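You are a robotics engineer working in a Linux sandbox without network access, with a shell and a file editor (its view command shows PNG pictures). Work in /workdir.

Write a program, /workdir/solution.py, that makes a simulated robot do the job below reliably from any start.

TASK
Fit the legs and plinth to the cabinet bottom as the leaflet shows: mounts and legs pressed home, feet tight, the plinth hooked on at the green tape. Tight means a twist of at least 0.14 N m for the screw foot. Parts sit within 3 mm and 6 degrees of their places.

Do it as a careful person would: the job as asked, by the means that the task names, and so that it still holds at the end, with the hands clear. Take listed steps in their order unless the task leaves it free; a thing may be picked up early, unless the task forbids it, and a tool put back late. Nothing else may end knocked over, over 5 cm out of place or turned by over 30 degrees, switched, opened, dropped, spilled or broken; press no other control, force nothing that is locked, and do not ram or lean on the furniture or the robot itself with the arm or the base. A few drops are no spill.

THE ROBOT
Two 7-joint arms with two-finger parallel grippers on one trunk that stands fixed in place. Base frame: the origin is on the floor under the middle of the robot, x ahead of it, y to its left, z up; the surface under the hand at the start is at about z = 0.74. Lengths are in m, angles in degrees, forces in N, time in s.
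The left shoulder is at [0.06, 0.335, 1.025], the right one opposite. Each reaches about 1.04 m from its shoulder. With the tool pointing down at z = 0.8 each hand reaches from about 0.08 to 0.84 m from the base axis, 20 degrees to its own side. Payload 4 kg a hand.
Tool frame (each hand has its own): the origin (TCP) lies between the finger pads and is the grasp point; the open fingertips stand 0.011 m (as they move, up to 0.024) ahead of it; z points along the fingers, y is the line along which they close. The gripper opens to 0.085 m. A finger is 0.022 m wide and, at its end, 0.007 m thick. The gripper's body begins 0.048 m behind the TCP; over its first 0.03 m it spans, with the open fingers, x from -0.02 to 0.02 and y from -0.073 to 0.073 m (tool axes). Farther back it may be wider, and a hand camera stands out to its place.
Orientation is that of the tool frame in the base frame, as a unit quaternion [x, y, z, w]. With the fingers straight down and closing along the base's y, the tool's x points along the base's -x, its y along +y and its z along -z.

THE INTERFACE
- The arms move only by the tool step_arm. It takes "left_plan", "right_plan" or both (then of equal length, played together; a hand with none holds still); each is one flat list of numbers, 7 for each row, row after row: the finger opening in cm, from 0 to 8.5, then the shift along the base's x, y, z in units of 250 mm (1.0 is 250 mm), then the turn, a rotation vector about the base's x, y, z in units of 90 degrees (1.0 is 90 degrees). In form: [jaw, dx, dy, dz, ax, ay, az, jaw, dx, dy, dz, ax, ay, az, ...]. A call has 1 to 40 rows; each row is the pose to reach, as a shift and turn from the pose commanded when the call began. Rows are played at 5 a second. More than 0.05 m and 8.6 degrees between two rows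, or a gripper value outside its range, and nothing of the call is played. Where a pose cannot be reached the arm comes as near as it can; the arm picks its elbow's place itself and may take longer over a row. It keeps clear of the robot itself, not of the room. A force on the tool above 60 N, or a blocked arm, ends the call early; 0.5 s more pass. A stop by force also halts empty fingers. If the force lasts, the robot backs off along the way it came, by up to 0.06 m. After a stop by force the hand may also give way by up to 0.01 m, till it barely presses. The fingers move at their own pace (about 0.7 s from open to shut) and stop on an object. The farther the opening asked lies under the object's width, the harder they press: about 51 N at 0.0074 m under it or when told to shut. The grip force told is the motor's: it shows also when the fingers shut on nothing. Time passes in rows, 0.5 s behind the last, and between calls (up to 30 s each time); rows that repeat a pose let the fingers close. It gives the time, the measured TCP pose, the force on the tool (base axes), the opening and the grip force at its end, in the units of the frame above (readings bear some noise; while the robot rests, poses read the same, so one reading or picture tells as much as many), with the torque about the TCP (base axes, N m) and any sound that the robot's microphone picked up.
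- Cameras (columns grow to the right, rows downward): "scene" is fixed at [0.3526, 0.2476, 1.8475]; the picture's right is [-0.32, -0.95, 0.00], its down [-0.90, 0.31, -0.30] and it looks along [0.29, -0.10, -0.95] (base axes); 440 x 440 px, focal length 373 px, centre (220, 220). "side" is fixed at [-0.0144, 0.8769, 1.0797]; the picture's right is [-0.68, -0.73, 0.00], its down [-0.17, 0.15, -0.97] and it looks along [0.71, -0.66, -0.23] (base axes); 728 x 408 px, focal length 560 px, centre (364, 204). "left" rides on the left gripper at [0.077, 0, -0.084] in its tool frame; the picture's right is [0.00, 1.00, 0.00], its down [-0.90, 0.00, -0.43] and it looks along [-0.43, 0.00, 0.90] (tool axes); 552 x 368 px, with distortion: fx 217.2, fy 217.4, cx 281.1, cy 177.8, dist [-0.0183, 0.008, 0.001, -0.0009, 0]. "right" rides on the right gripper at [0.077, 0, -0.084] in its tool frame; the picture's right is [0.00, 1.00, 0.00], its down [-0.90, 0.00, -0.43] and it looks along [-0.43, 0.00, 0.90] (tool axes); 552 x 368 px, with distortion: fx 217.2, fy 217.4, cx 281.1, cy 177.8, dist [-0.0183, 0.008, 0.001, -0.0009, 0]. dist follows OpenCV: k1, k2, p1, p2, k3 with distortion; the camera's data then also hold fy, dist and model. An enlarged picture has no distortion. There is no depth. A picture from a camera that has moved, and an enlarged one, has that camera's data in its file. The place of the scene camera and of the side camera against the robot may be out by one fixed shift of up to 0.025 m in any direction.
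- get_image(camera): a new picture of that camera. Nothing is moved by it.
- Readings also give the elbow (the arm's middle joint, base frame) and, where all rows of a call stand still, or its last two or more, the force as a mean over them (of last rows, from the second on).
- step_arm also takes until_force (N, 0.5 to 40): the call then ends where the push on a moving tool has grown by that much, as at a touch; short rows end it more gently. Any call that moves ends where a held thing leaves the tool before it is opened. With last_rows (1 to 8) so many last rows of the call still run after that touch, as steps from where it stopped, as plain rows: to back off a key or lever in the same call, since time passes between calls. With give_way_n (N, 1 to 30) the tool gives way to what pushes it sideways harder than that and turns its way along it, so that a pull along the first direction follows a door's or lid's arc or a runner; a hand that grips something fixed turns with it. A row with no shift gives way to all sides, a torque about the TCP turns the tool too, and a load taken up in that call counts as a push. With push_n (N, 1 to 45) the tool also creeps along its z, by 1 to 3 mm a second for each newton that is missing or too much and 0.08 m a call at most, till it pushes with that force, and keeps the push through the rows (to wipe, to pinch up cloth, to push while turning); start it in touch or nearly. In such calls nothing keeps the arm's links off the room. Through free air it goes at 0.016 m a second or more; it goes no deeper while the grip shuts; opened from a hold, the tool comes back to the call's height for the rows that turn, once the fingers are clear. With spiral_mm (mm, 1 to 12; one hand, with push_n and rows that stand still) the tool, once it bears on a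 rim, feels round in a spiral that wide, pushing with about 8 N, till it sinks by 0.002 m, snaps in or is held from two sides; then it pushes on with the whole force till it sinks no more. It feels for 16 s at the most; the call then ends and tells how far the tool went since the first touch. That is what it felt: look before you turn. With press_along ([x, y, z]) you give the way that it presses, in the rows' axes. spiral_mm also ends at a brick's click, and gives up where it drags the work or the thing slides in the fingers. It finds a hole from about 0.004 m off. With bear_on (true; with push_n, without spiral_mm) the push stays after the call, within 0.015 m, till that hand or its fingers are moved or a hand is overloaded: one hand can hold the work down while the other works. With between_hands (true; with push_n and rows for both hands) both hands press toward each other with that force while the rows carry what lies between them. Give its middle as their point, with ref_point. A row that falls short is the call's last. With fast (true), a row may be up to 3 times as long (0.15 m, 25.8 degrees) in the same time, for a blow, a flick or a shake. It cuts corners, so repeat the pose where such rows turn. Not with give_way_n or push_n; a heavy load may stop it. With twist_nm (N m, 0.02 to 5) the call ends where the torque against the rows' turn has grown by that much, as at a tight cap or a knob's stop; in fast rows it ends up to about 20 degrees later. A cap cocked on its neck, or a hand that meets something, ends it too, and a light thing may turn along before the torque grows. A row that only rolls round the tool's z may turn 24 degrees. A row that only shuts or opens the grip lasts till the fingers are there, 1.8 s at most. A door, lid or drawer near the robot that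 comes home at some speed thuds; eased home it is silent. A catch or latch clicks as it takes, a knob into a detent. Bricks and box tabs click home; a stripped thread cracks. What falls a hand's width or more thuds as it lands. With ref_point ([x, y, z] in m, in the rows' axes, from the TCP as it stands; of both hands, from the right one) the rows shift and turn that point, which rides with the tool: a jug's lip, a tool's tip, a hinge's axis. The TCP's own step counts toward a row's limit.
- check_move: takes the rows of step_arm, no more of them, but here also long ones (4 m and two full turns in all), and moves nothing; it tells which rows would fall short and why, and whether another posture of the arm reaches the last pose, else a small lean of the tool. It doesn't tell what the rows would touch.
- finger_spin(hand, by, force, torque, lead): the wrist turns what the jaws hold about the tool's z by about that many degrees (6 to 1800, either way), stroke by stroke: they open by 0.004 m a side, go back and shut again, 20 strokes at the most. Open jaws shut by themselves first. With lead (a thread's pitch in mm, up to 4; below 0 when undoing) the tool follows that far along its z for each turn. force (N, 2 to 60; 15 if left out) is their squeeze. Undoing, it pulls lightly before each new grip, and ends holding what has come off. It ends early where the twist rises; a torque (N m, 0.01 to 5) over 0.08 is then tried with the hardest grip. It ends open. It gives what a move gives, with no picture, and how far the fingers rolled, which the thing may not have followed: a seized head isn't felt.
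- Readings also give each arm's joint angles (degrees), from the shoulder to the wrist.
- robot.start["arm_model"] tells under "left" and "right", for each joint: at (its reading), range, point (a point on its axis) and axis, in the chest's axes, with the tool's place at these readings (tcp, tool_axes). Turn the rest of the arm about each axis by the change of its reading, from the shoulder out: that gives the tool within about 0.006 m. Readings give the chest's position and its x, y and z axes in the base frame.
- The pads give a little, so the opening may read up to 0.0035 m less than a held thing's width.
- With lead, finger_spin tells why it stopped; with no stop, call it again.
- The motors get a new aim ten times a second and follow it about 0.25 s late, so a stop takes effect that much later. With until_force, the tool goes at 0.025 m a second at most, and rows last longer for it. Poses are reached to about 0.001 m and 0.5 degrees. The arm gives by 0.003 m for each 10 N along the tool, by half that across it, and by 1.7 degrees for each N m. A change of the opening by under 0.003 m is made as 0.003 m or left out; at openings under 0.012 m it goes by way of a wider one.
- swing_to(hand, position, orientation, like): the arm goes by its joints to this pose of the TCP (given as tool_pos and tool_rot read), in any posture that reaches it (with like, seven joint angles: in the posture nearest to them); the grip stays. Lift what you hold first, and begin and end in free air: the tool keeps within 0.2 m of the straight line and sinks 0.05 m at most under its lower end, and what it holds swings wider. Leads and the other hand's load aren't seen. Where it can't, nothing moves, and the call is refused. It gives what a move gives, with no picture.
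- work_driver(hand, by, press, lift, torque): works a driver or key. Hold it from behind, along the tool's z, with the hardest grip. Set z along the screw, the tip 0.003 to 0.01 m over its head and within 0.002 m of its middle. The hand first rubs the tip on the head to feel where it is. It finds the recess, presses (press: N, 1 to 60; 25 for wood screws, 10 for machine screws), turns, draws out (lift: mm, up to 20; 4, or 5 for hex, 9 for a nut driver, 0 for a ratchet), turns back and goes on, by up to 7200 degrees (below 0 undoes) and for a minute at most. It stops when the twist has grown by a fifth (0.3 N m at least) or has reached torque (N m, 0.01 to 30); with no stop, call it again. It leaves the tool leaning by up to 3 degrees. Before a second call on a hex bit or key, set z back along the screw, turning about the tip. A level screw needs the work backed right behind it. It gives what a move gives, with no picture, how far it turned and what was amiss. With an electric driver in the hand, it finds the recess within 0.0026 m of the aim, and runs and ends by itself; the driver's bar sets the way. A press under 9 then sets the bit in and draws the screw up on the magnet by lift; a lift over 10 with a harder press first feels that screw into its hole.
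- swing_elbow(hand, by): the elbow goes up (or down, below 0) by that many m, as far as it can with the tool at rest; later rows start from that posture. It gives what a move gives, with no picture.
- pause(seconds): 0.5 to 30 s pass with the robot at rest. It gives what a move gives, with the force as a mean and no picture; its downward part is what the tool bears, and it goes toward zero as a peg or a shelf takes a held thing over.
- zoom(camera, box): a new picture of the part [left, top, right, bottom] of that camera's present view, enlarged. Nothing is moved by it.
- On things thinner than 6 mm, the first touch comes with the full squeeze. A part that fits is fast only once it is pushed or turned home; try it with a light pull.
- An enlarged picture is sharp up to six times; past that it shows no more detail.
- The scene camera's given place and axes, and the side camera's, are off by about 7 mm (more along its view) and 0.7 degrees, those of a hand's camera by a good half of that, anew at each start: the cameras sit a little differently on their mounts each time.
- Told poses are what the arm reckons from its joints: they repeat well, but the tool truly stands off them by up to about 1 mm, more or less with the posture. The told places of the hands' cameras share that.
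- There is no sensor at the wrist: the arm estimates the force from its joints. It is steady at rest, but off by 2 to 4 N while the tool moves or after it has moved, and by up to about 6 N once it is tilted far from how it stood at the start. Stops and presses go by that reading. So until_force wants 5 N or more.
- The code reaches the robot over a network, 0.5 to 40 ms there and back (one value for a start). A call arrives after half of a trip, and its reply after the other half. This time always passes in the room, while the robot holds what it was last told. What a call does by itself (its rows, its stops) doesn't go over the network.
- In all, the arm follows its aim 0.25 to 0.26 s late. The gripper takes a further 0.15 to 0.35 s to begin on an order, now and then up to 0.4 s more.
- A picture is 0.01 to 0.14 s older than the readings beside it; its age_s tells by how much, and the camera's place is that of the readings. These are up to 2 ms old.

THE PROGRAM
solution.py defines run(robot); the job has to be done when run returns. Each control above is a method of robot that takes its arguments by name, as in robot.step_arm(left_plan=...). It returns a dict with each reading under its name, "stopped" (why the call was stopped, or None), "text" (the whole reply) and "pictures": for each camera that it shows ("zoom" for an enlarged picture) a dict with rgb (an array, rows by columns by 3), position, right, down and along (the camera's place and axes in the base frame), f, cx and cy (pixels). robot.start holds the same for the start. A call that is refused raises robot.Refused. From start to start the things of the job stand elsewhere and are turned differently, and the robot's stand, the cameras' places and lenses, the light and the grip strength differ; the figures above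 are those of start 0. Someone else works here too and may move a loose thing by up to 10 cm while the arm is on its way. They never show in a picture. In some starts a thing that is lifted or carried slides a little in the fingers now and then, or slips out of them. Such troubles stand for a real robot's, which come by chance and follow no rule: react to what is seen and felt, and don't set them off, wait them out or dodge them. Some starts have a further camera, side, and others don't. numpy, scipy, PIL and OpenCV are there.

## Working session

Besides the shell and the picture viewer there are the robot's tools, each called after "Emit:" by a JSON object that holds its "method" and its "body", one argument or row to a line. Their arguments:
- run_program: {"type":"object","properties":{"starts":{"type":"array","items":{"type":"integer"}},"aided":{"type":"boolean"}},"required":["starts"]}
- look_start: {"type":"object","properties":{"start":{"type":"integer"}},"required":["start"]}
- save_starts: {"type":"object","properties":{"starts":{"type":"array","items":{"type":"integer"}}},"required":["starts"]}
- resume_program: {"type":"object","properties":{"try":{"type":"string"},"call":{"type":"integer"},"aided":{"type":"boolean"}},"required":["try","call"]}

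Start 0 reads:
clock: 0.0
left_tool_pos: [0.5286, 0.1258, 0.9893]
left_tool_rot: [0.0, 1.0, 0.0, 0.0]
left_wrist_force: [0.0, 0.0, 0.0]
left_ft_torque: [0.0, 0.0, 0.0]
left_width: 0.0851
left_grasp_force: 0.1
left_joint angles: [3.6, 34.4, -35.1, 75.9, 19.6, 75.7, 141.3]
left_elbow: [0.2938, 0.3219, 1.374]
right_tool_pos: [0.4925, -0.2297, 1.0036]
right_tool_rot: [0.001, 1.0, 0.0, 0.0]
right_wrist_force: [0.0, 0.0, 0.0]
right_ft_torque: [0.0, 0.0, 0.0]
right_width: 0.0851
right_grasp_force: 0.1
right_joint angles: [-25.0, 33.7, -63.0, 87.6, 30.4, 77.5, 139.1]
right_elbow: [0.263, -0.4348, 1.3781]
chest position: [0.0001, 0.0001, 1.0247]
chest axes: [[1.0, 0.0, 0.0], [0.0, 1.0, 0.0], [0.0, 0.0, 1.0]]
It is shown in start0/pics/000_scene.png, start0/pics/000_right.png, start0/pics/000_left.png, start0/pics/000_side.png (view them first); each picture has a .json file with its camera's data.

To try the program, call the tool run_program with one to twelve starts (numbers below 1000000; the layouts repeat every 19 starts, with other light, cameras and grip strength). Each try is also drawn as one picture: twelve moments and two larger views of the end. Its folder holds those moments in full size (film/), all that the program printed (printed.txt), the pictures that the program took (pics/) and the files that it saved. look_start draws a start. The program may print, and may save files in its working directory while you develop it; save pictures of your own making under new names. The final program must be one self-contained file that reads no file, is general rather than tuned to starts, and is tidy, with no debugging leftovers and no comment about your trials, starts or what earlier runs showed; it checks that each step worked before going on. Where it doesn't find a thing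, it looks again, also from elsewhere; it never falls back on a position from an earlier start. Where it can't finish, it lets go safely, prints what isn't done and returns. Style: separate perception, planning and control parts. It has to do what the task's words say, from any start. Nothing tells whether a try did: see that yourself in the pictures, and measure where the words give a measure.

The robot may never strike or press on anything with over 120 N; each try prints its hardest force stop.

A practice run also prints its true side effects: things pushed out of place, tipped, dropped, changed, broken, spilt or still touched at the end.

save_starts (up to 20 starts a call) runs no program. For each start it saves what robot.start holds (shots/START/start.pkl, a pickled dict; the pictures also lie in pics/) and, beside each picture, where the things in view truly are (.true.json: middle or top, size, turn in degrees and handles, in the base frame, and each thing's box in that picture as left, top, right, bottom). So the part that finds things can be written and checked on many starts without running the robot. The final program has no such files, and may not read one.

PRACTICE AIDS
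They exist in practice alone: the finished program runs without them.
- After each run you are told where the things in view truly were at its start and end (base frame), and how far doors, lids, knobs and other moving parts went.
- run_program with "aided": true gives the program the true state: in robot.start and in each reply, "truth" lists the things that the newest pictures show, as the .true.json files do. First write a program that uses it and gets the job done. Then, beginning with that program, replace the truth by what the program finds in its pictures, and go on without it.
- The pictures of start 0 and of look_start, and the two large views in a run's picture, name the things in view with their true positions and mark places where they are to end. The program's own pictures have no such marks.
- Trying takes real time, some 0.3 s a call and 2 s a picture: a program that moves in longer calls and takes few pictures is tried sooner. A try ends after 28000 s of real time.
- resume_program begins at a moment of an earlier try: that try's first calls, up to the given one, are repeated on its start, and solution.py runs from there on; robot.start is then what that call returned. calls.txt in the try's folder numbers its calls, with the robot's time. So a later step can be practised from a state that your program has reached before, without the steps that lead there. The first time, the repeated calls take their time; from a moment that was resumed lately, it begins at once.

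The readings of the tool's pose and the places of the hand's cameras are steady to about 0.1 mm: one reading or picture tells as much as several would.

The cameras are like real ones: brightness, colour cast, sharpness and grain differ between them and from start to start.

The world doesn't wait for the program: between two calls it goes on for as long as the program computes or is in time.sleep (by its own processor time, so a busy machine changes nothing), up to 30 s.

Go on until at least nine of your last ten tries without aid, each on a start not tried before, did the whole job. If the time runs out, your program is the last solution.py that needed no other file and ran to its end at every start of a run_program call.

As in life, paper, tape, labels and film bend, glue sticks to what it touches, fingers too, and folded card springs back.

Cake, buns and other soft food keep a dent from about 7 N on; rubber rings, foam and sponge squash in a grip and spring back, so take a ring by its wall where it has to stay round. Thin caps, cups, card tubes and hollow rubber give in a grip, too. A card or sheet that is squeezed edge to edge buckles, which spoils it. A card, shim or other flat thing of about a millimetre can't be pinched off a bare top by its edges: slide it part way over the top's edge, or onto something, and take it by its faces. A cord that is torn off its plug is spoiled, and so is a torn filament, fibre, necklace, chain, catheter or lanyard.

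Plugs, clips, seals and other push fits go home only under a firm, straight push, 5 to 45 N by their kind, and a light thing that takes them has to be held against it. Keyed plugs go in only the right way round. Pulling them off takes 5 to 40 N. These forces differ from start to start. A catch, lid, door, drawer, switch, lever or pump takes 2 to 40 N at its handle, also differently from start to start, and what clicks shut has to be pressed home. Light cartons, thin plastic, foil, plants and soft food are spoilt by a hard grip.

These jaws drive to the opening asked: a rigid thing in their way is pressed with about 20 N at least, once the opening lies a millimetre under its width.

```bash
cd /workdir; ls -laR . | head -50; nproc; free -g; python3 -c "import numpy, scipy, cv2, PIL; print(numpy.__version__, scipy.__version__, cv2.__version__, PIL.__version__)"; python3 --version; for f in start0/pics/*.json; do echo $f; cat $f; echo; done
```

```text
.:
total 16
drwxr-xr-x  4 agent agent 4096 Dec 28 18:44 .
drwxr-xr-x 22 root  root  4096 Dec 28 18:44 ..
drwxr-xr-x  2 agent agent 4096 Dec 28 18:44 pics
drwxr-xr-x  3 agent agent 4096 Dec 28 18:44 start0

./pics:
total 8
drwxr-xr-x 2 agent agent 4096 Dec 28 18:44 .
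drwxr-xr-x 4 agent agent 4096 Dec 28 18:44 ..

./start0:
total 12
drwxr-xr-x 3 agent agent 4096 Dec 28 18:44 .
drwxr-xr-x 4 agent agent 4096 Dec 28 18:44 ..
drwxr-xr-x 2 agent agent 4096 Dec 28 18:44 pics

./start0/pics:
total 1436
drwxr-xr-x 2 agent agent   4096 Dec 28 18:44 .
drwxr-xr-x 3 agent agent   4096 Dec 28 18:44 ..
-rw-r--r-- 1 agent agent    269 Jan  1  1970 000_left.json
-rw-r--r-- 1 agent agent 336774 Jan  1  1970 000_left.png
-rw-r--r-- 1 agent agent    275 Jan  1  1970 000_right.json
-rw-r--r-- 1 agent agent 278755 Jan  1  1970 000_right.png
-rw-r--r-- 1 agent agent    197 Jan  1  1970 000_scene.json
-rw-r--r-- 1 agent agent 295271 Jan  1  1970 000_scene.png
-rw-r--r-- 1 agent agent    199 Jan  1  1970 000_side.json
-rw-r--r-- 1 agent agent 523020 Jan  1  1970 000_side.png
2
               total        used        free      shared  buff/cache   available
Mem:               3           0           3           0           0           3
Swap:              0           0           0
2.3.5 1.16.1 4.12.0 12.3.0
Python 3.13.15
start0/pics/000_left.json
{"position": [0.4512, 0.1265, 1.0735], "right": [0.0003, 1.0, 0.0002], "down": [0.9027, -0.0003, 0.4301], "along": [0.4301, 0.0, -0.9027], "f": 217.2, "cx": 281.1, "cy": 177.8, "fy": 217.4, "dist": [-0.0183, 0.008, 0.001, -0.0009, 0], "model": "radial", "age_s": 0.038}
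start0/pics/000_right.json
{"position": [0.4146, -0.2294, 1.0878], "right": [0.0028, 1.0, -0.0002], "down": [0.9027, -0.0025, 0.4303], "along": [0.4303, -0.0014, -0.9027], "f": 217.2, "cx": 281.1, "cy": 177.8, "fy": 217.4, "dist": [-0.0183, 0.008, 0.001, -0.0009, 0], "model": "radial", "age_s": 0.017}
start0/pics/000_scene.json
{"position": [0.3526, 0.2476, 1.8475], "right": [-0.3215, -0.9469, 0.0], "down": [-0.9024, 0.3064, -0.303], "along": [0.2869, -0.0974, -0.953], "f": 373.4, "cx": 220.0, "cy": 220.0, "age_s": 0.079}
start0/pics/000_side.json
{"position": [-0.0144, 0.8769, 1.0797], "right": [-0.6794, -0.7338, 0.0], "down": [-0.166, 0.1537, -0.9741], "along": [0.7148, -0.6618, -0.2262], "f": 560.5, "cx": 364.0, "cy": 204.0, "age_s": 0.072}
```

View /workdir/start0/pics/000_scene.png

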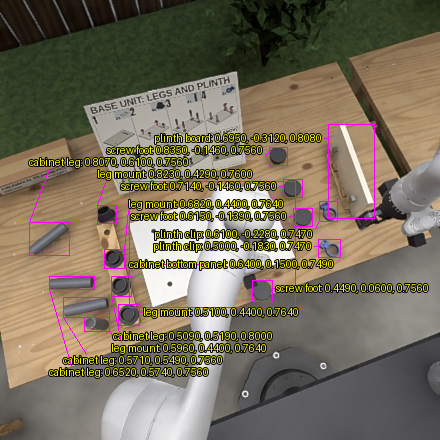

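View /workdir/start0/pics/000_side.png

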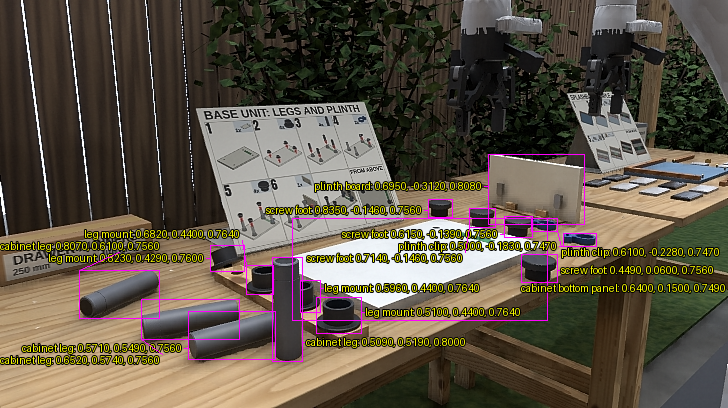

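View /workdir/start0/pics/000_left.png

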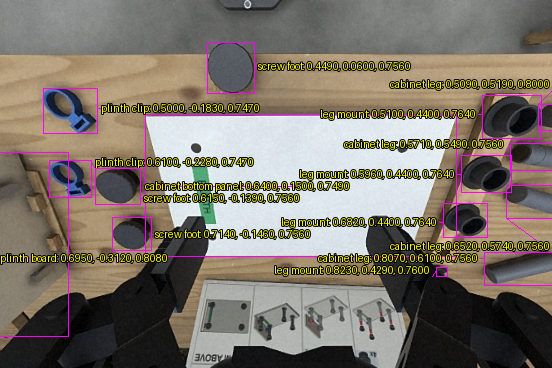

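View /workdir/start0/pics/000_right.png

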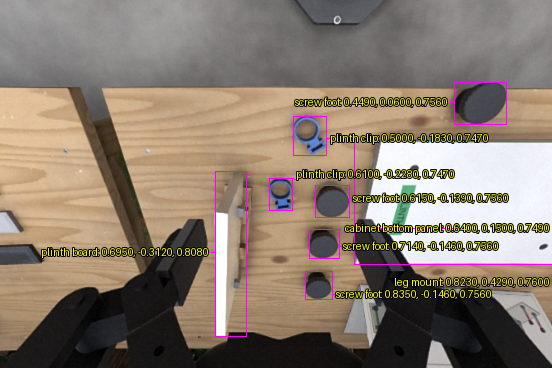

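Emit:
{"method": "save_starts", "body": {
  "starts": [0,1,2,3,4,5,6,7,8,9,10,11,12,13,14,15,16,17,18]
}}

```text
shots/0: start.pkl, pics/000_scene.true.json, pics/000_right.true.json, pics/000_left.true.json, pics/000_side.true.json
shots/1: start.pkl, pics/000_scene.true.json, pics/000_right.true.json, pics/000_left.true.json, pics/000_side.true.json
shots/2: start.pkl, pics/000_scene.true.json, pics/000_right.true.json, pics/000_left.true.json, pics/000_side.true.json
shots/3: start.pkl, pics/000_scene.true.json, pics/000_right.true.json, pics/000_left.true.json, pics/000_side.true.json
shots/4: start.pkl, pics/000_scene.true.json, pics/000_right.true.json, pics/000_left.true.json, pics/000_side.true.json
shots/5: start.pkl, pics/000_scene.true.json, pics/000_right.true.json, pics/000_left.true.json, pics/000_side.true.json
shots/6: start.pkl, pics/000_scene.true.json, pics/000_right.true.json, pics/000_left.true.json, pics/000_side.true.json
shots/7: start.pkl, pics/000_scene.true.json, pics/000_right.true.json, pics/000_left.true.json, pics/000_side.true.json
shots/8: start.pkl, pics/000_scene.true.json, pics/000_right.true.json, pics/000_left.true.json, pics/000_side.true.json
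shots/9: start.pkl, pics/000_scene.true.json, pics/000_right.true.json, pics/000_left.true.json, pics/000_side.true.json
shots/10: start.pkl, pics/000_scene.true.json, pics/000_right.true.json, pics/000_left.true.json, pics/000_side.true.json
shots/11: start.pkl, pics/000_scene.true.json, pics/000_right.true.json, pics/000_left.true.json, pics/000_side.true.json
shots/12: start.pkl, pics/000_scene.true.json, pics/000_right.true.json, pics/000_left.true.json, pics/000_side.true.json
shots/13: start.pkl, pics/000_scene.true.json, pics/000_right.true.json, pics/000_left.true.json, pics/000_side.true.json
shots/14: start.pkl, pics/000_scene.true.json, pics/000_right.true.json, pics/000_left.true.json, pics/000_side.true.json
shots/15: start.pkl, pics/000_scene.true.json, pics/000_right.true.json, pics/000_left.true.json, pics/000_side.true.json
shots/16: start.pkl, pics/000_scene.true.json, pics/000_right.true.json, pics/000_left.true.json, pics/000_side.true.json
shots/17: start.pkl, pics/000_scene.true.json, pics/000_right.true.json, pics/000_left.true.json, pics/000_side.true.json
shots/18: start.pkl, pics/000_scene.true.json, pics/000_right.true.json, pics/000_left.true.json, pics/000_side.true.json
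```

```bash
cd /workdir; cat > solution.py <<'EOF'
import numpy as np
from PIL import Image
def run(robot):
    print(robot.start.keys())
    for k,v in robot.start.items():
        if k not in('pictures',): print(k, v)
    print([m for m in dir(robot) if not m.startswith('_')])
    r=robot.zoom(camera='scene', box=[80,60,260,170])
    print(r.keys()); print(r['text'])
    print({k:v for k,v in r['pictures']['zoom'].items() if k!='rgb'}, r['pictures']['zoom']['rgb'].shape)
    r=robot.zoom(camera='side', box=[190,95,410,255])
    print({k:v for k,v in r['pictures']['zoom'].items() if k!='rgb'}, r['pictures']['zoom']['rgb'].shape)
    r=robot.zoom(camera='side', box=[195,100,315,190])
    r=robot.zoom(camera='side', box=[285,100,405,190])
    r=robot.zoom(camera='side', box=[205,165,325,255])
    r=robot.zoom(camera='side', box=[295,160,415,250])
    r=robot.zoom(camera='side', box=[480,145,600,235])
    r=robot.zoom(camera='side', box=[200,235,380,370])
    r=robot.zoom(camera='side', box=[70,250,250,370])
    r=robot.zoom(camera='side', box=[490,200,610,290])
    r=robot.zoom(camera='right', box=[260,105,360,220])
    r=robot.zoom(camera='left', box=[180,30,280,105])
EOF
```

```text
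(no output)
```

Emit:
{"method": "run_program", "body": {
  "starts": [0],
  "aided": true
}}

```text
start 0: the program ran to its end; ended at 1 s after 12 calls; force stops 0; side effects: none; picture: runs/002_start0/film.png
truly, at the start (base frame, m): cabinet bottom panel middle [0.64, 0.15, 0.749], turned -90.0 degrees; plinth clip middle [0.5, -0.183, 0.747], turned 33.0 degrees; plinth clip middle [0.61, -0.228, 0.747], turned 9.0 degrees; plinth board middle [0.695, -0.312, 0.808], turned -97.0 degrees; leg mount middle [0.51, 0.44, 0.764], turned -90.0 degrees; cabinet leg middle [0.509, 0.519, 0.8], turned -142.0 degrees; screw foot middle [0.449, 0.06, 0.756], turned 10.0 degrees; leg mount middle [0.596, 0.44, 0.764], turned -90.0 degrees; cabinet leg middle [0.571, 0.549, 0.756], turned -98.0 degrees; screw foot middle [0.615, -0.139, 0.756], turned -71.0 degrees; leg mount middle [0.682, 0.44, 0.764], turned -90.0 degrees; cabinet leg middle [0.652, 0.574, 0.756], turned 74.0 degrees; screw foot middle [0.714, -0.146, 0.756], turned 179.0 degrees; leg mount middle [0.823, 0.429, 0.76], turned -95.0 degrees; cabinet leg middle [0.807, 0.61, 0.756], turned 113.0 degrees; screw foot middle [0.835, -0.146, 0.756], turned -127.0 degrees
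truly, at the end (base frame, m): cabinet bottom panel middle [0.64, 0.15, 0.749], turned -90.0 degrees; plinth clip middle [0.5, -0.183, 0.747], turned 33.0 degrees; plinth clip middle [0.61, -0.228, 0.747], turned 9.0 degrees; plinth board middle [0.695, -0.312, 0.808], turned -97.0 degrees; leg mount middle [0.51, 0.44, 0.764], turned -90.0 degrees; cabinet leg middle [0.509, 0.519, 0.8], turned -142.0 degrees; screw foot middle [0.449, 0.06, 0.756], turned 10.0 degrees; leg mount middle [0.596, 0.44, 0.764], turned -90.0 degrees; cabinet leg middle [0.571, 0.549, 0.756], turned -98.0 degrees; screw foot middle [0.615, -0.139, 0.756], turned -71.0 degrees; leg mount middle [0.682, 0.44, 0.764], turned -90.0 degrees; cabinet leg middle [0.652, 0.574, 0.756], turned 74.0 degrees; screw foot middle [0.714, -0.146, 0.756], turned 179.0 degrees; leg mount middle [0.823, 0.429, 0.76], turned -95.0 degrees; cabinet leg middle [0.807, 0.61, 0.756], turned 113.0 degrees; screw foot middle [0.835, -0.146, 0.756], turned -127.0 degrees
 28, 'foot_top_z': [0.727, 0.794]}, {'name': 'cabinet leg', 'centre': [0.807, 0.61, 0.756], 'size': [0.032, 0.032, 0.12], 'yaw': 113.0, 'tilt': 90, 'foot_top_z': [0.74, 0.772]}, {'name': 'screw foot', 'centre': [0.835, -0.146, 0.756], 'size': [0.056, 0.056, 0.033], 'yaw': -127.0, 'tilt': 0, 'foot_top_z': [0.74, 0.773]}]
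arm_model {'left': {'at': [3.59, 34.37, -35.13, 75.88, 19.58, 75.72, 141.27], 'range': [[-175.0, 175.0], [-126.0, 126.0], [-175.0, 175.0], [2.0, 145.0], [-175.0, 175.0], [-117.0, 117.0], [-175.0, 175.0]], 'point': [[0.06, 0.33, -0.1284], [0.0603, 0.3354, 0.0], [0.1793, 0.3343, 0.1736], [0.2945, 0.3219, 0.3494], [0.4487, 0.1904, 0.3001], [0.5286, 0.1261, 0.274], [0.5285, 0.1259, 0.1065]], 'axis': [[0.0, 0.0, -1.0], [0.0625, 0.998, 0.0], [0.5634, -0.0353, 0.8254], [0.5252, 0.7866, -0.3248], [0.7559, -0.6065, -0.2465], [0.6258, 0.78, 0.0], [0.0001, -0.0001, -1.0]], 'slides': [False, False, False, False, False, False, False], 'tcp': [0.5286, 0.1259, -0.0355], 'tool_axes': [[-1.0, 0.0002, -0.0001], [0.0002, 1.0, -0.0001], [0.0001, -0.0001, -1.0]]}, 'right': {'at': [-25.04, 33.67, -63.02, 87.63, 30.42, 77.49, 139.09], 'range': [[-175.0, 175.0], [-126.0, 126.0], [-175.0, 175.0], [2.0, 145.0], [-175.0, 175.0], [-117.0, 117.0], [-175.0, 175.0]], 'point': [[0.06, -0.33, -0.1284], [0.0577, -0.3349, 0.0], [0.1607, -0.39, 0.1751], [0.2633, -0.4348, 0.3533], [0.4144, -0.2973, 0.3112], [0.4926, -0.2297, 0.2883], [0.4925, -0.2296, 0.1208]], 'axis': [[0.0, 0.0, 1.0], [0.4233, 0.906, 0.0], [-0.5023, 0.2347, -0.8322], [-0.4799, 0.725, 0.4941], [-0.7394, -0.6373, 0.217], [-0.6529, 0.7574, -0.0003], [0.0001, 0.0004, 1.0]], 'slides': [False, False, False, False, False, False, False], 'tcp': [0.4924, -0.2297, -0.0212], 'tool_axes': [[-1.0, 0.0025, 0.0001], [0.0025, 1.0, -0.0004], [-0.0001, -0.0004, -1.0]]}}
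['Refused', 'start']
dict_keys(['stopped', 'text', '2.44 times; it has an f, cx and cy of its own', 'truth', 'pictures'])
2.44 times; it has an f, cx and cy of its own
{'position': array([0.3526, 0.2476, 1.8475]), 'right': array([-0.3215, -0.9469,  0.    ]), 'down': array([-0.9024,  0.3064, -0.303 ]), 'along': array([ 0.2869, -0.0974, -0.953 ]), 'f': 912.8, 'cx': 342.2, 'cy': 476.7, 'age_s': 0.063} (440, 440, 3)
{'position': array([-0.0144,  0.8769,  1.0797]), 'right': array([-0.6794, -0.7338,  0.    ]), 'down': array([-0.166 ,  0.1537, -0.9741]), 'along': array([ 0.7148, -0.6618, -0.2262]), 'f': 1429.2, 'cx': 527.2, 'cy': 277.9, 'age_s': 0.105} (408, 728, 3)
```

```bash
cd /workdir; ls -R runs/002_start0 shots/0; head -c 5000 runs/002_start0/printed.txt; cat runs/002_start0/calls.txt; cat shots/0/pics/000_scene.true.json
```

```text
runs/002_start0:
calls.txt
film
film.png
pics
printed.txt
solution.py

runs/002_start0/film:
00_0s.png
01_0s.png
02_0s.png
03_0s.png
04_0s.png
05_0s.png
06_1s.png
07_1s.png
08_1s.png
09_1s.png
10_1s.png
11_1s.png

runs/002_start0/pics:
000_left.json
000_left.png
000_right.json
000_right.png
000_scene.json
000_scene.png
000_side.json
000_side.png
001_zoom.json
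001_zoom.png
002_zoom.json
002_zoom.png
003_zoom.json
003_zoom.png
004_zoom.json
004_zoom.png
005_zoom.json
005_zoom.png
006_zoom.json
006_zoom.png
007_zoom.json
007_zoom.png
008_zoom.json
008_zoom.png
009_zoom.json
009_zoom.png
010_zoom.json
010_zoom.png
011_zoom.json
011_zoom.png
012_zoom.json
012_zoom.png

shots/0:
pics
start.pkl

shots/0/pics:
000_left.json
000_left.png
000_left.true.json
000_right.json
000_right.png
000_right.true.json
000_scene.json
000_scene.png
000_scene.true.json
000_side.json
000_side.png
000_side.true.json
dict_keys(['stopped', 'text', 'clock', 'left_tool_pos', 'left_tool_rot', 'left_wrist_force', 'left_ft_torque', 'left_width', 'left_grasp_force', 'left_joint angles', 'left_elbow', 'right_tool_pos', 'right_tool_rot', 'right_wrist_force', 'right_ft_torque', 'right_width', 'right_grasp_force', 'right_joint angles', 'right_elbow', 'chest position', 'chest axes', 'truth', 'pictures', 'arm_model'])
stopped None
text clock: 0.0
left_tool_pos: [0.5286, 0.1258, 0.9893]
left_tool_rot: [0.0, 1.0, 0.0, 0.0]
left_wrist_force: [0.0, 0.0, 0.0]
left_ft_torque: [0.0, 0.0, 0.0]
left_width: 0.0851
left_grasp_force: 0.1
left_joint angles: [3.6, 34.4, -35.1, 75.9, 19.6, 75.7, 141.3]
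left_elbow: [0.2938, 0.3219, 1.374]
right_tool_pos: [0.4925, -0.2297, 1.0036]
right_tool_rot: [0.001, 1.0, 0.0, 0.0]
right_wrist_force: [0.0, 0.0, 0.0]
right_ft_torque: [0.0, 0.0, 0.0]
right_width: 0.0851
right_grasp_force: 0.1
right_joint angles: [-25.0, 33.7, -63.0, 87.6, 30.4, 77.5, 139.1]
right_elbow: [0.263, -0.4348, 1.3781]
chest position: [0.0001, 0.0001, 1.0247]
chest axes: [[1.0, 0.0, 0.0], [0.0, 1.0, 0.0], [0.0, 0.0, 1.0]]
clock 0.0
left_tool_pos [0.5286, 0.1258, 0.9893]
left_tool_rot [0.0, 1.0, 0.0, 0.0]
left_wrist_force [0.0, 0.0, 0.0]
left_ft_torque [0.0, 0.0, 0.0]
left_width 0.0851
left_grasp_force 0.1
left_joint angles [3.6, 34.4, -35.1, 75.9, 19.6, 75.7, 141.3]
left_elbow [0.2938, 0.3219, 1.374]
right_tool_pos [0.4925, -0.2297, 1.0036]
right_tool_rot [0.001, 1.0, 0.0, 0.0]
right_wrist_force [0.0, 0.0, 0.0]
right_ft_torque [0.0, 0.0, 0.0]
right_width 0.0851
right_grasp_force 0.1
right_joint angles [-25.0, 33.7, -63.0, 87.6, 30.4, 77.5, 139.1]
right_elbow [0.263, -0.4348, 1.3781]
chest position [0.0001, 0.0001, 1.0247]
chest axes [[1.0, 0.0, 0.0], [0.0, 1.0, 0.0], [0.0, 0.0, 1.0]]
truth [{'name': 'cabinet bottom panel', 'centre': [0.64, 0.15, 0.749], 'size': [0.44, 0.264, 0.018], 'yaw': -90.0, 'tilt': 0, 'foot_top_z': [0.74, 0.758]}, {'name': 'plinth clip', 'centre': [0.5, -0.183, 0.747], 'size': [0.06, 0.04, 0.014], 'yaw': 33.0, 'tilt': 0, 'foot_top_z': [0.74, 0.754]}, {'name': 'plinth clip', 'centre': [0.61, -0.228, 0.747], 'size': [0.06, 0.04, 0.014], 'yaw': 9.0, 'tilt': 0, 'foot_top_z': [0.74, 0.754]}, {'name': 'plinth board', 'centre': [0.695, -0.312, 0.808], 'size': [0.026, 0.26, 0.125], 'yaw': -97.0, 'tilt': 0, 'foot_top_z': [0.746, 0.871]}, {'name': 'leg mount', 'centre': [0.51, 0.44, 0.764], 'size': [0.058, 0.058, 0.04], 'yaw': -90.0, 'tilt': 0, 'foot_top_z':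 [0.744, 0.784]}, {'name': 'cabinet leg', 'centre': [0.509, 0.519, 0.8], 'size': [0.032, 0.032, 0.12], 'yaw': -142.0, 'tilt': 0, 'foot_top_z': [0.74, 0.86]}, {'name': 'screw foot', 'centre': [0.449, 0.06, 0.756], 'size': [0.056, 0.056, 0.033], 'yaw': 10.0, 'tilt': 0, 'foot_top_z': [0.74, 0.773]}, {'name': 'leg mount', 'centre': [0.596, 0.44, 0.764], 'size': [0.058, 0.058, 0.04], 'yaw': -90.0, 'tilt': 0, 'foot_top_z': [0.744, 0.784]}, {'name': 'cabinet leg', 'centre': [0.571, 0.549, 0.756], 'size': [0.032, 0.032, 0.12], 'yaw': -98.0, 'tilt': 90, 'foot_top_z': [0.74, 0.772]}, {'name': 'screw foot', 'centre': [0.615, -0.139, 0.756], 'size': [0.056, 0.056, 0.033], 'yaw': -71.0, 'tilt': 0, 'foot_top_z': [0.74, 0.773]}, {'name': 'leg mount', 'centre': [0.682, 0.44, 0.764], 'size': [0.058, 0.058, 0.04], 'yaw': -90.0, 'tilt': 0, 'foot_top_z': [0.744, 0.784]}, {'name': 'cabinet leg', 'centre': [0.652, 0.574, 0.756], 'size': [0.032, 0.032, 0.12], 'yaw': 74.0, 'tilt': 90, 'foot_top_z': [0.74, 0.772]}, {'name': 'screw foot', 'centre': [0.714, -0.146, 0.756], 'size': [0.056, 0.056, 0.033], 'yaw': 179.0, 'tilt': 0, 'foot_top_z': [0.74, 0.773]}, {'name': 'leg mount', 'centre': [0.823, 0.429, 0.76], 'size': [0.058, 0.058, 0.04], 'yaw': -95.0, 'tilt': 28, 'foot_top_z': [0.727, 0.794]}, {'name': 'cabinet leg', 'centre': [0.807, 0.61, 0.756], 'size': [0.032, 0.032, 0.12], 'yaw': 113.0, 'tilt': 90, 'foot_top_z': [0.74, 0.772]}, {'name': 'screw foot', 'centre': [0.835, -0.146, 0.756], 'size': [0.056, 0.056, 0.033], 'yaw': -127.0, 'tilt': 0, 'foot_top_z': [0.74, 0.773]}]
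arm_model {'left': {'at': [3.59, 34.37, -35.13, 75.88, 19.58, 75.72, 141.27], 'range': [[-175.0, 175.0], [-126.0, 126.0], [-175.0, 175.0], [2.0, 145.0], [-175.0, 175.0], [-117.0, 117.0], [-175.0, 175.0]], 'point': [[0.06, 0.33, -0.1284], [0.0603, 0.3354, 0.0], [0.1793, 0.3343, 0.1736], [0.2945, 0.3219, 0.3494], [0.4487, 0.1904, 0.3001], [0.5286, 0.1261, 0.274], [0.5285, 0.1259, 0.1065]], 'axis': [[0.0, 0.0, -1.0], [0.0625, 0.998, 0.0], [0.5634, -0.0353, 0.8254], [0.5252, 0.7866, -0.3248], [0.7559, -0.6065, -0.2465], [0.6258, 0.78, 0.0], [0.0001, -0.0001, -1.0]], 'slides': [False, False, False, False, False, False, False], 'tcp': [0.5286, 0.1259, -0.0355], 'tool_axes': [[-1.0, 0.0002, -0.0001], [0.0002, 1.0, -0.0001], [0.0001, -0.0001, -1.0]]}, 'right': {'at': [-25.04, 33.67, -63.02, 87.63, 30.42, 77.49, 139.09], 'range': [[-175.0, 175.0], [-126.0, 126.0], [-175.0, 175.0], [2.0, 145.0], [-175.0, 175.0], [-117.0, 117.0], [-175.0,1 0.1 s zoom
2 0.1 s zoom
3 0.1 s zoom
4 0.2 s zoom
5 0.2 s zoom
6 0.3 s zoom
7 0.3 s zoom
8 0.4 s zoom
9 0.4 s zoom
10 0.5 s zoom
11 0.5 s zoom
12 0.6 s zoom
{"time_s": 0.0, "things": [{"name": "cabinet bottom panel", "centre": [0.64, 0.15, 0.749], "size": [0.44, 0.264, 0.018], "yaw": -90.0, "tilt": 0, "foot_top_z": [0.74, 0.758], "box": [129, 181, 295, 307]}, {"name": "plinth clip", "centre": [0.5, -0.183, 0.747], "size": [0.06, 0.04, 0.014], "yaw": 33.0, "tilt": 0, "foot_top_z": [0.74, 0.754], "box": [318, 239, 340, 257]}, {"name": "plinth clip", "centre": [0.61, -0.228, 0.747], "size": [0.06, 0.04, 0.014], "yaw": 9.0, "tilt": 0, "foot_top_z": [0.74, 0.754], "box": [319, 201, 337, 221]}, {"name": "plinth board", "centre": [0.695, -0.312, 0.808], "size": [0.026, 0.26, 0.125], "yaw": -97.0, "tilt": 0, "foot_top_z": [0.746, 0.871], "box": [328, 124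, 374, 218]}, {"name": "leg mount", "centre": [0.51, 0.44, 0.764], "size": [0.058, 0.058, 0.04], "yaw": -90.0, "tilt": 0, "foot_top_z": [0.744, 0.784], "box": [118, 304, 139, 325]}, {"name": "cabinet leg", "centre": [0.509, 0.519, 0.8], "size": [0.032, 0.032, 0.12], "yaw": -142.0, "tilt": 0, "foot_top_z": [0.74, 0.86], "box": [84, 317, 109, 331]}, {"name": "screw foot", "centre": [0.449, 0.06, 0.756], "size": [0.056, 0.056, 0.033], "yaw": 10.0, "tilt": 0, "foot_top_z": [0.74, 0.773], "box": [252, 280, 272, 301]}, {"name": "leg mount", "centre": [0.596, 0.44, 0.764], "size": [0.058, 0.058, 0.04], "yaw": -90.0, "tilt": 0, "foot_top_z": [0.744, 0.784], "box": [111, 276, 131, 296]}, {"name": "cabinet leg", "centre": [0.571, 0.549, 0.756], "size": [0.032, 0.032, 0.12], "yaw": -98.0, "tilt": 90, "foot_top_z": [0.74, 0.772], "box": [63, 297, 109, 317]}, {"name": "screw foot", "centre": [0.615, -0.139, 0.756], "size": [0.056, 0.056, 0.033], "yaw": -71.0, "tilt": 0, "foot_top_z": [0.74, 0.773], "box": [293, 208, 312, 226]}, {"name": "leg mount", "centre": [0.682, 0.44, 0.764], "size": [0.058, 0.058, 0.04], "yaw": -90.0, "tilt": 0, "foot_top_z": [0.744, 0.784], "box": [104, 249, 124, 268]}, {"name": "cabinet leg", "centre": [0.652, 0.574, 0.756], "size": [0.032, 0.032, 0.12], "yaw": 74.0, "tilt": 90, "foot_top_z": [0.74, 0.772], "box": [49, 276, 94, 289]}, {"name": "screw foot", "centre": [0.714, -0.146, 0.756], "size": [0.056, 0.056, 0.033], "yaw": 179.0, "tilt": 0, "foot_top_z": [0.74, 0.773], "box": [283, 179, 302, 197]}, {"name": "leg mount", "centre": [0.823, 0.429, 0.76], "size": [0.058, 0.058, 0.04], "yaw": -95.0, "tilt": 28, "foot_top_z": [0.727, 0.794], "box": [97, 205, 116, 223]}, {"name": "cabinet leg", "centre": [0.807, 0.61, 0.756], "size": [0.032, 0.032, 0.12], "yaw":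 113.0, "tilt": 90, "foot_top_z": [0.74, 0.772], "box": [29, 222, 69, 255]}, {"name": "screw foot", "centre": [0.835, -0.146, 0.756], "size": [0.056, 0.056, 0.033], "yaw": -127.0, "tilt": 0, "foot_top_z": [0.74, 0.773], "box": [269, 147, 287, 165]}]}
```

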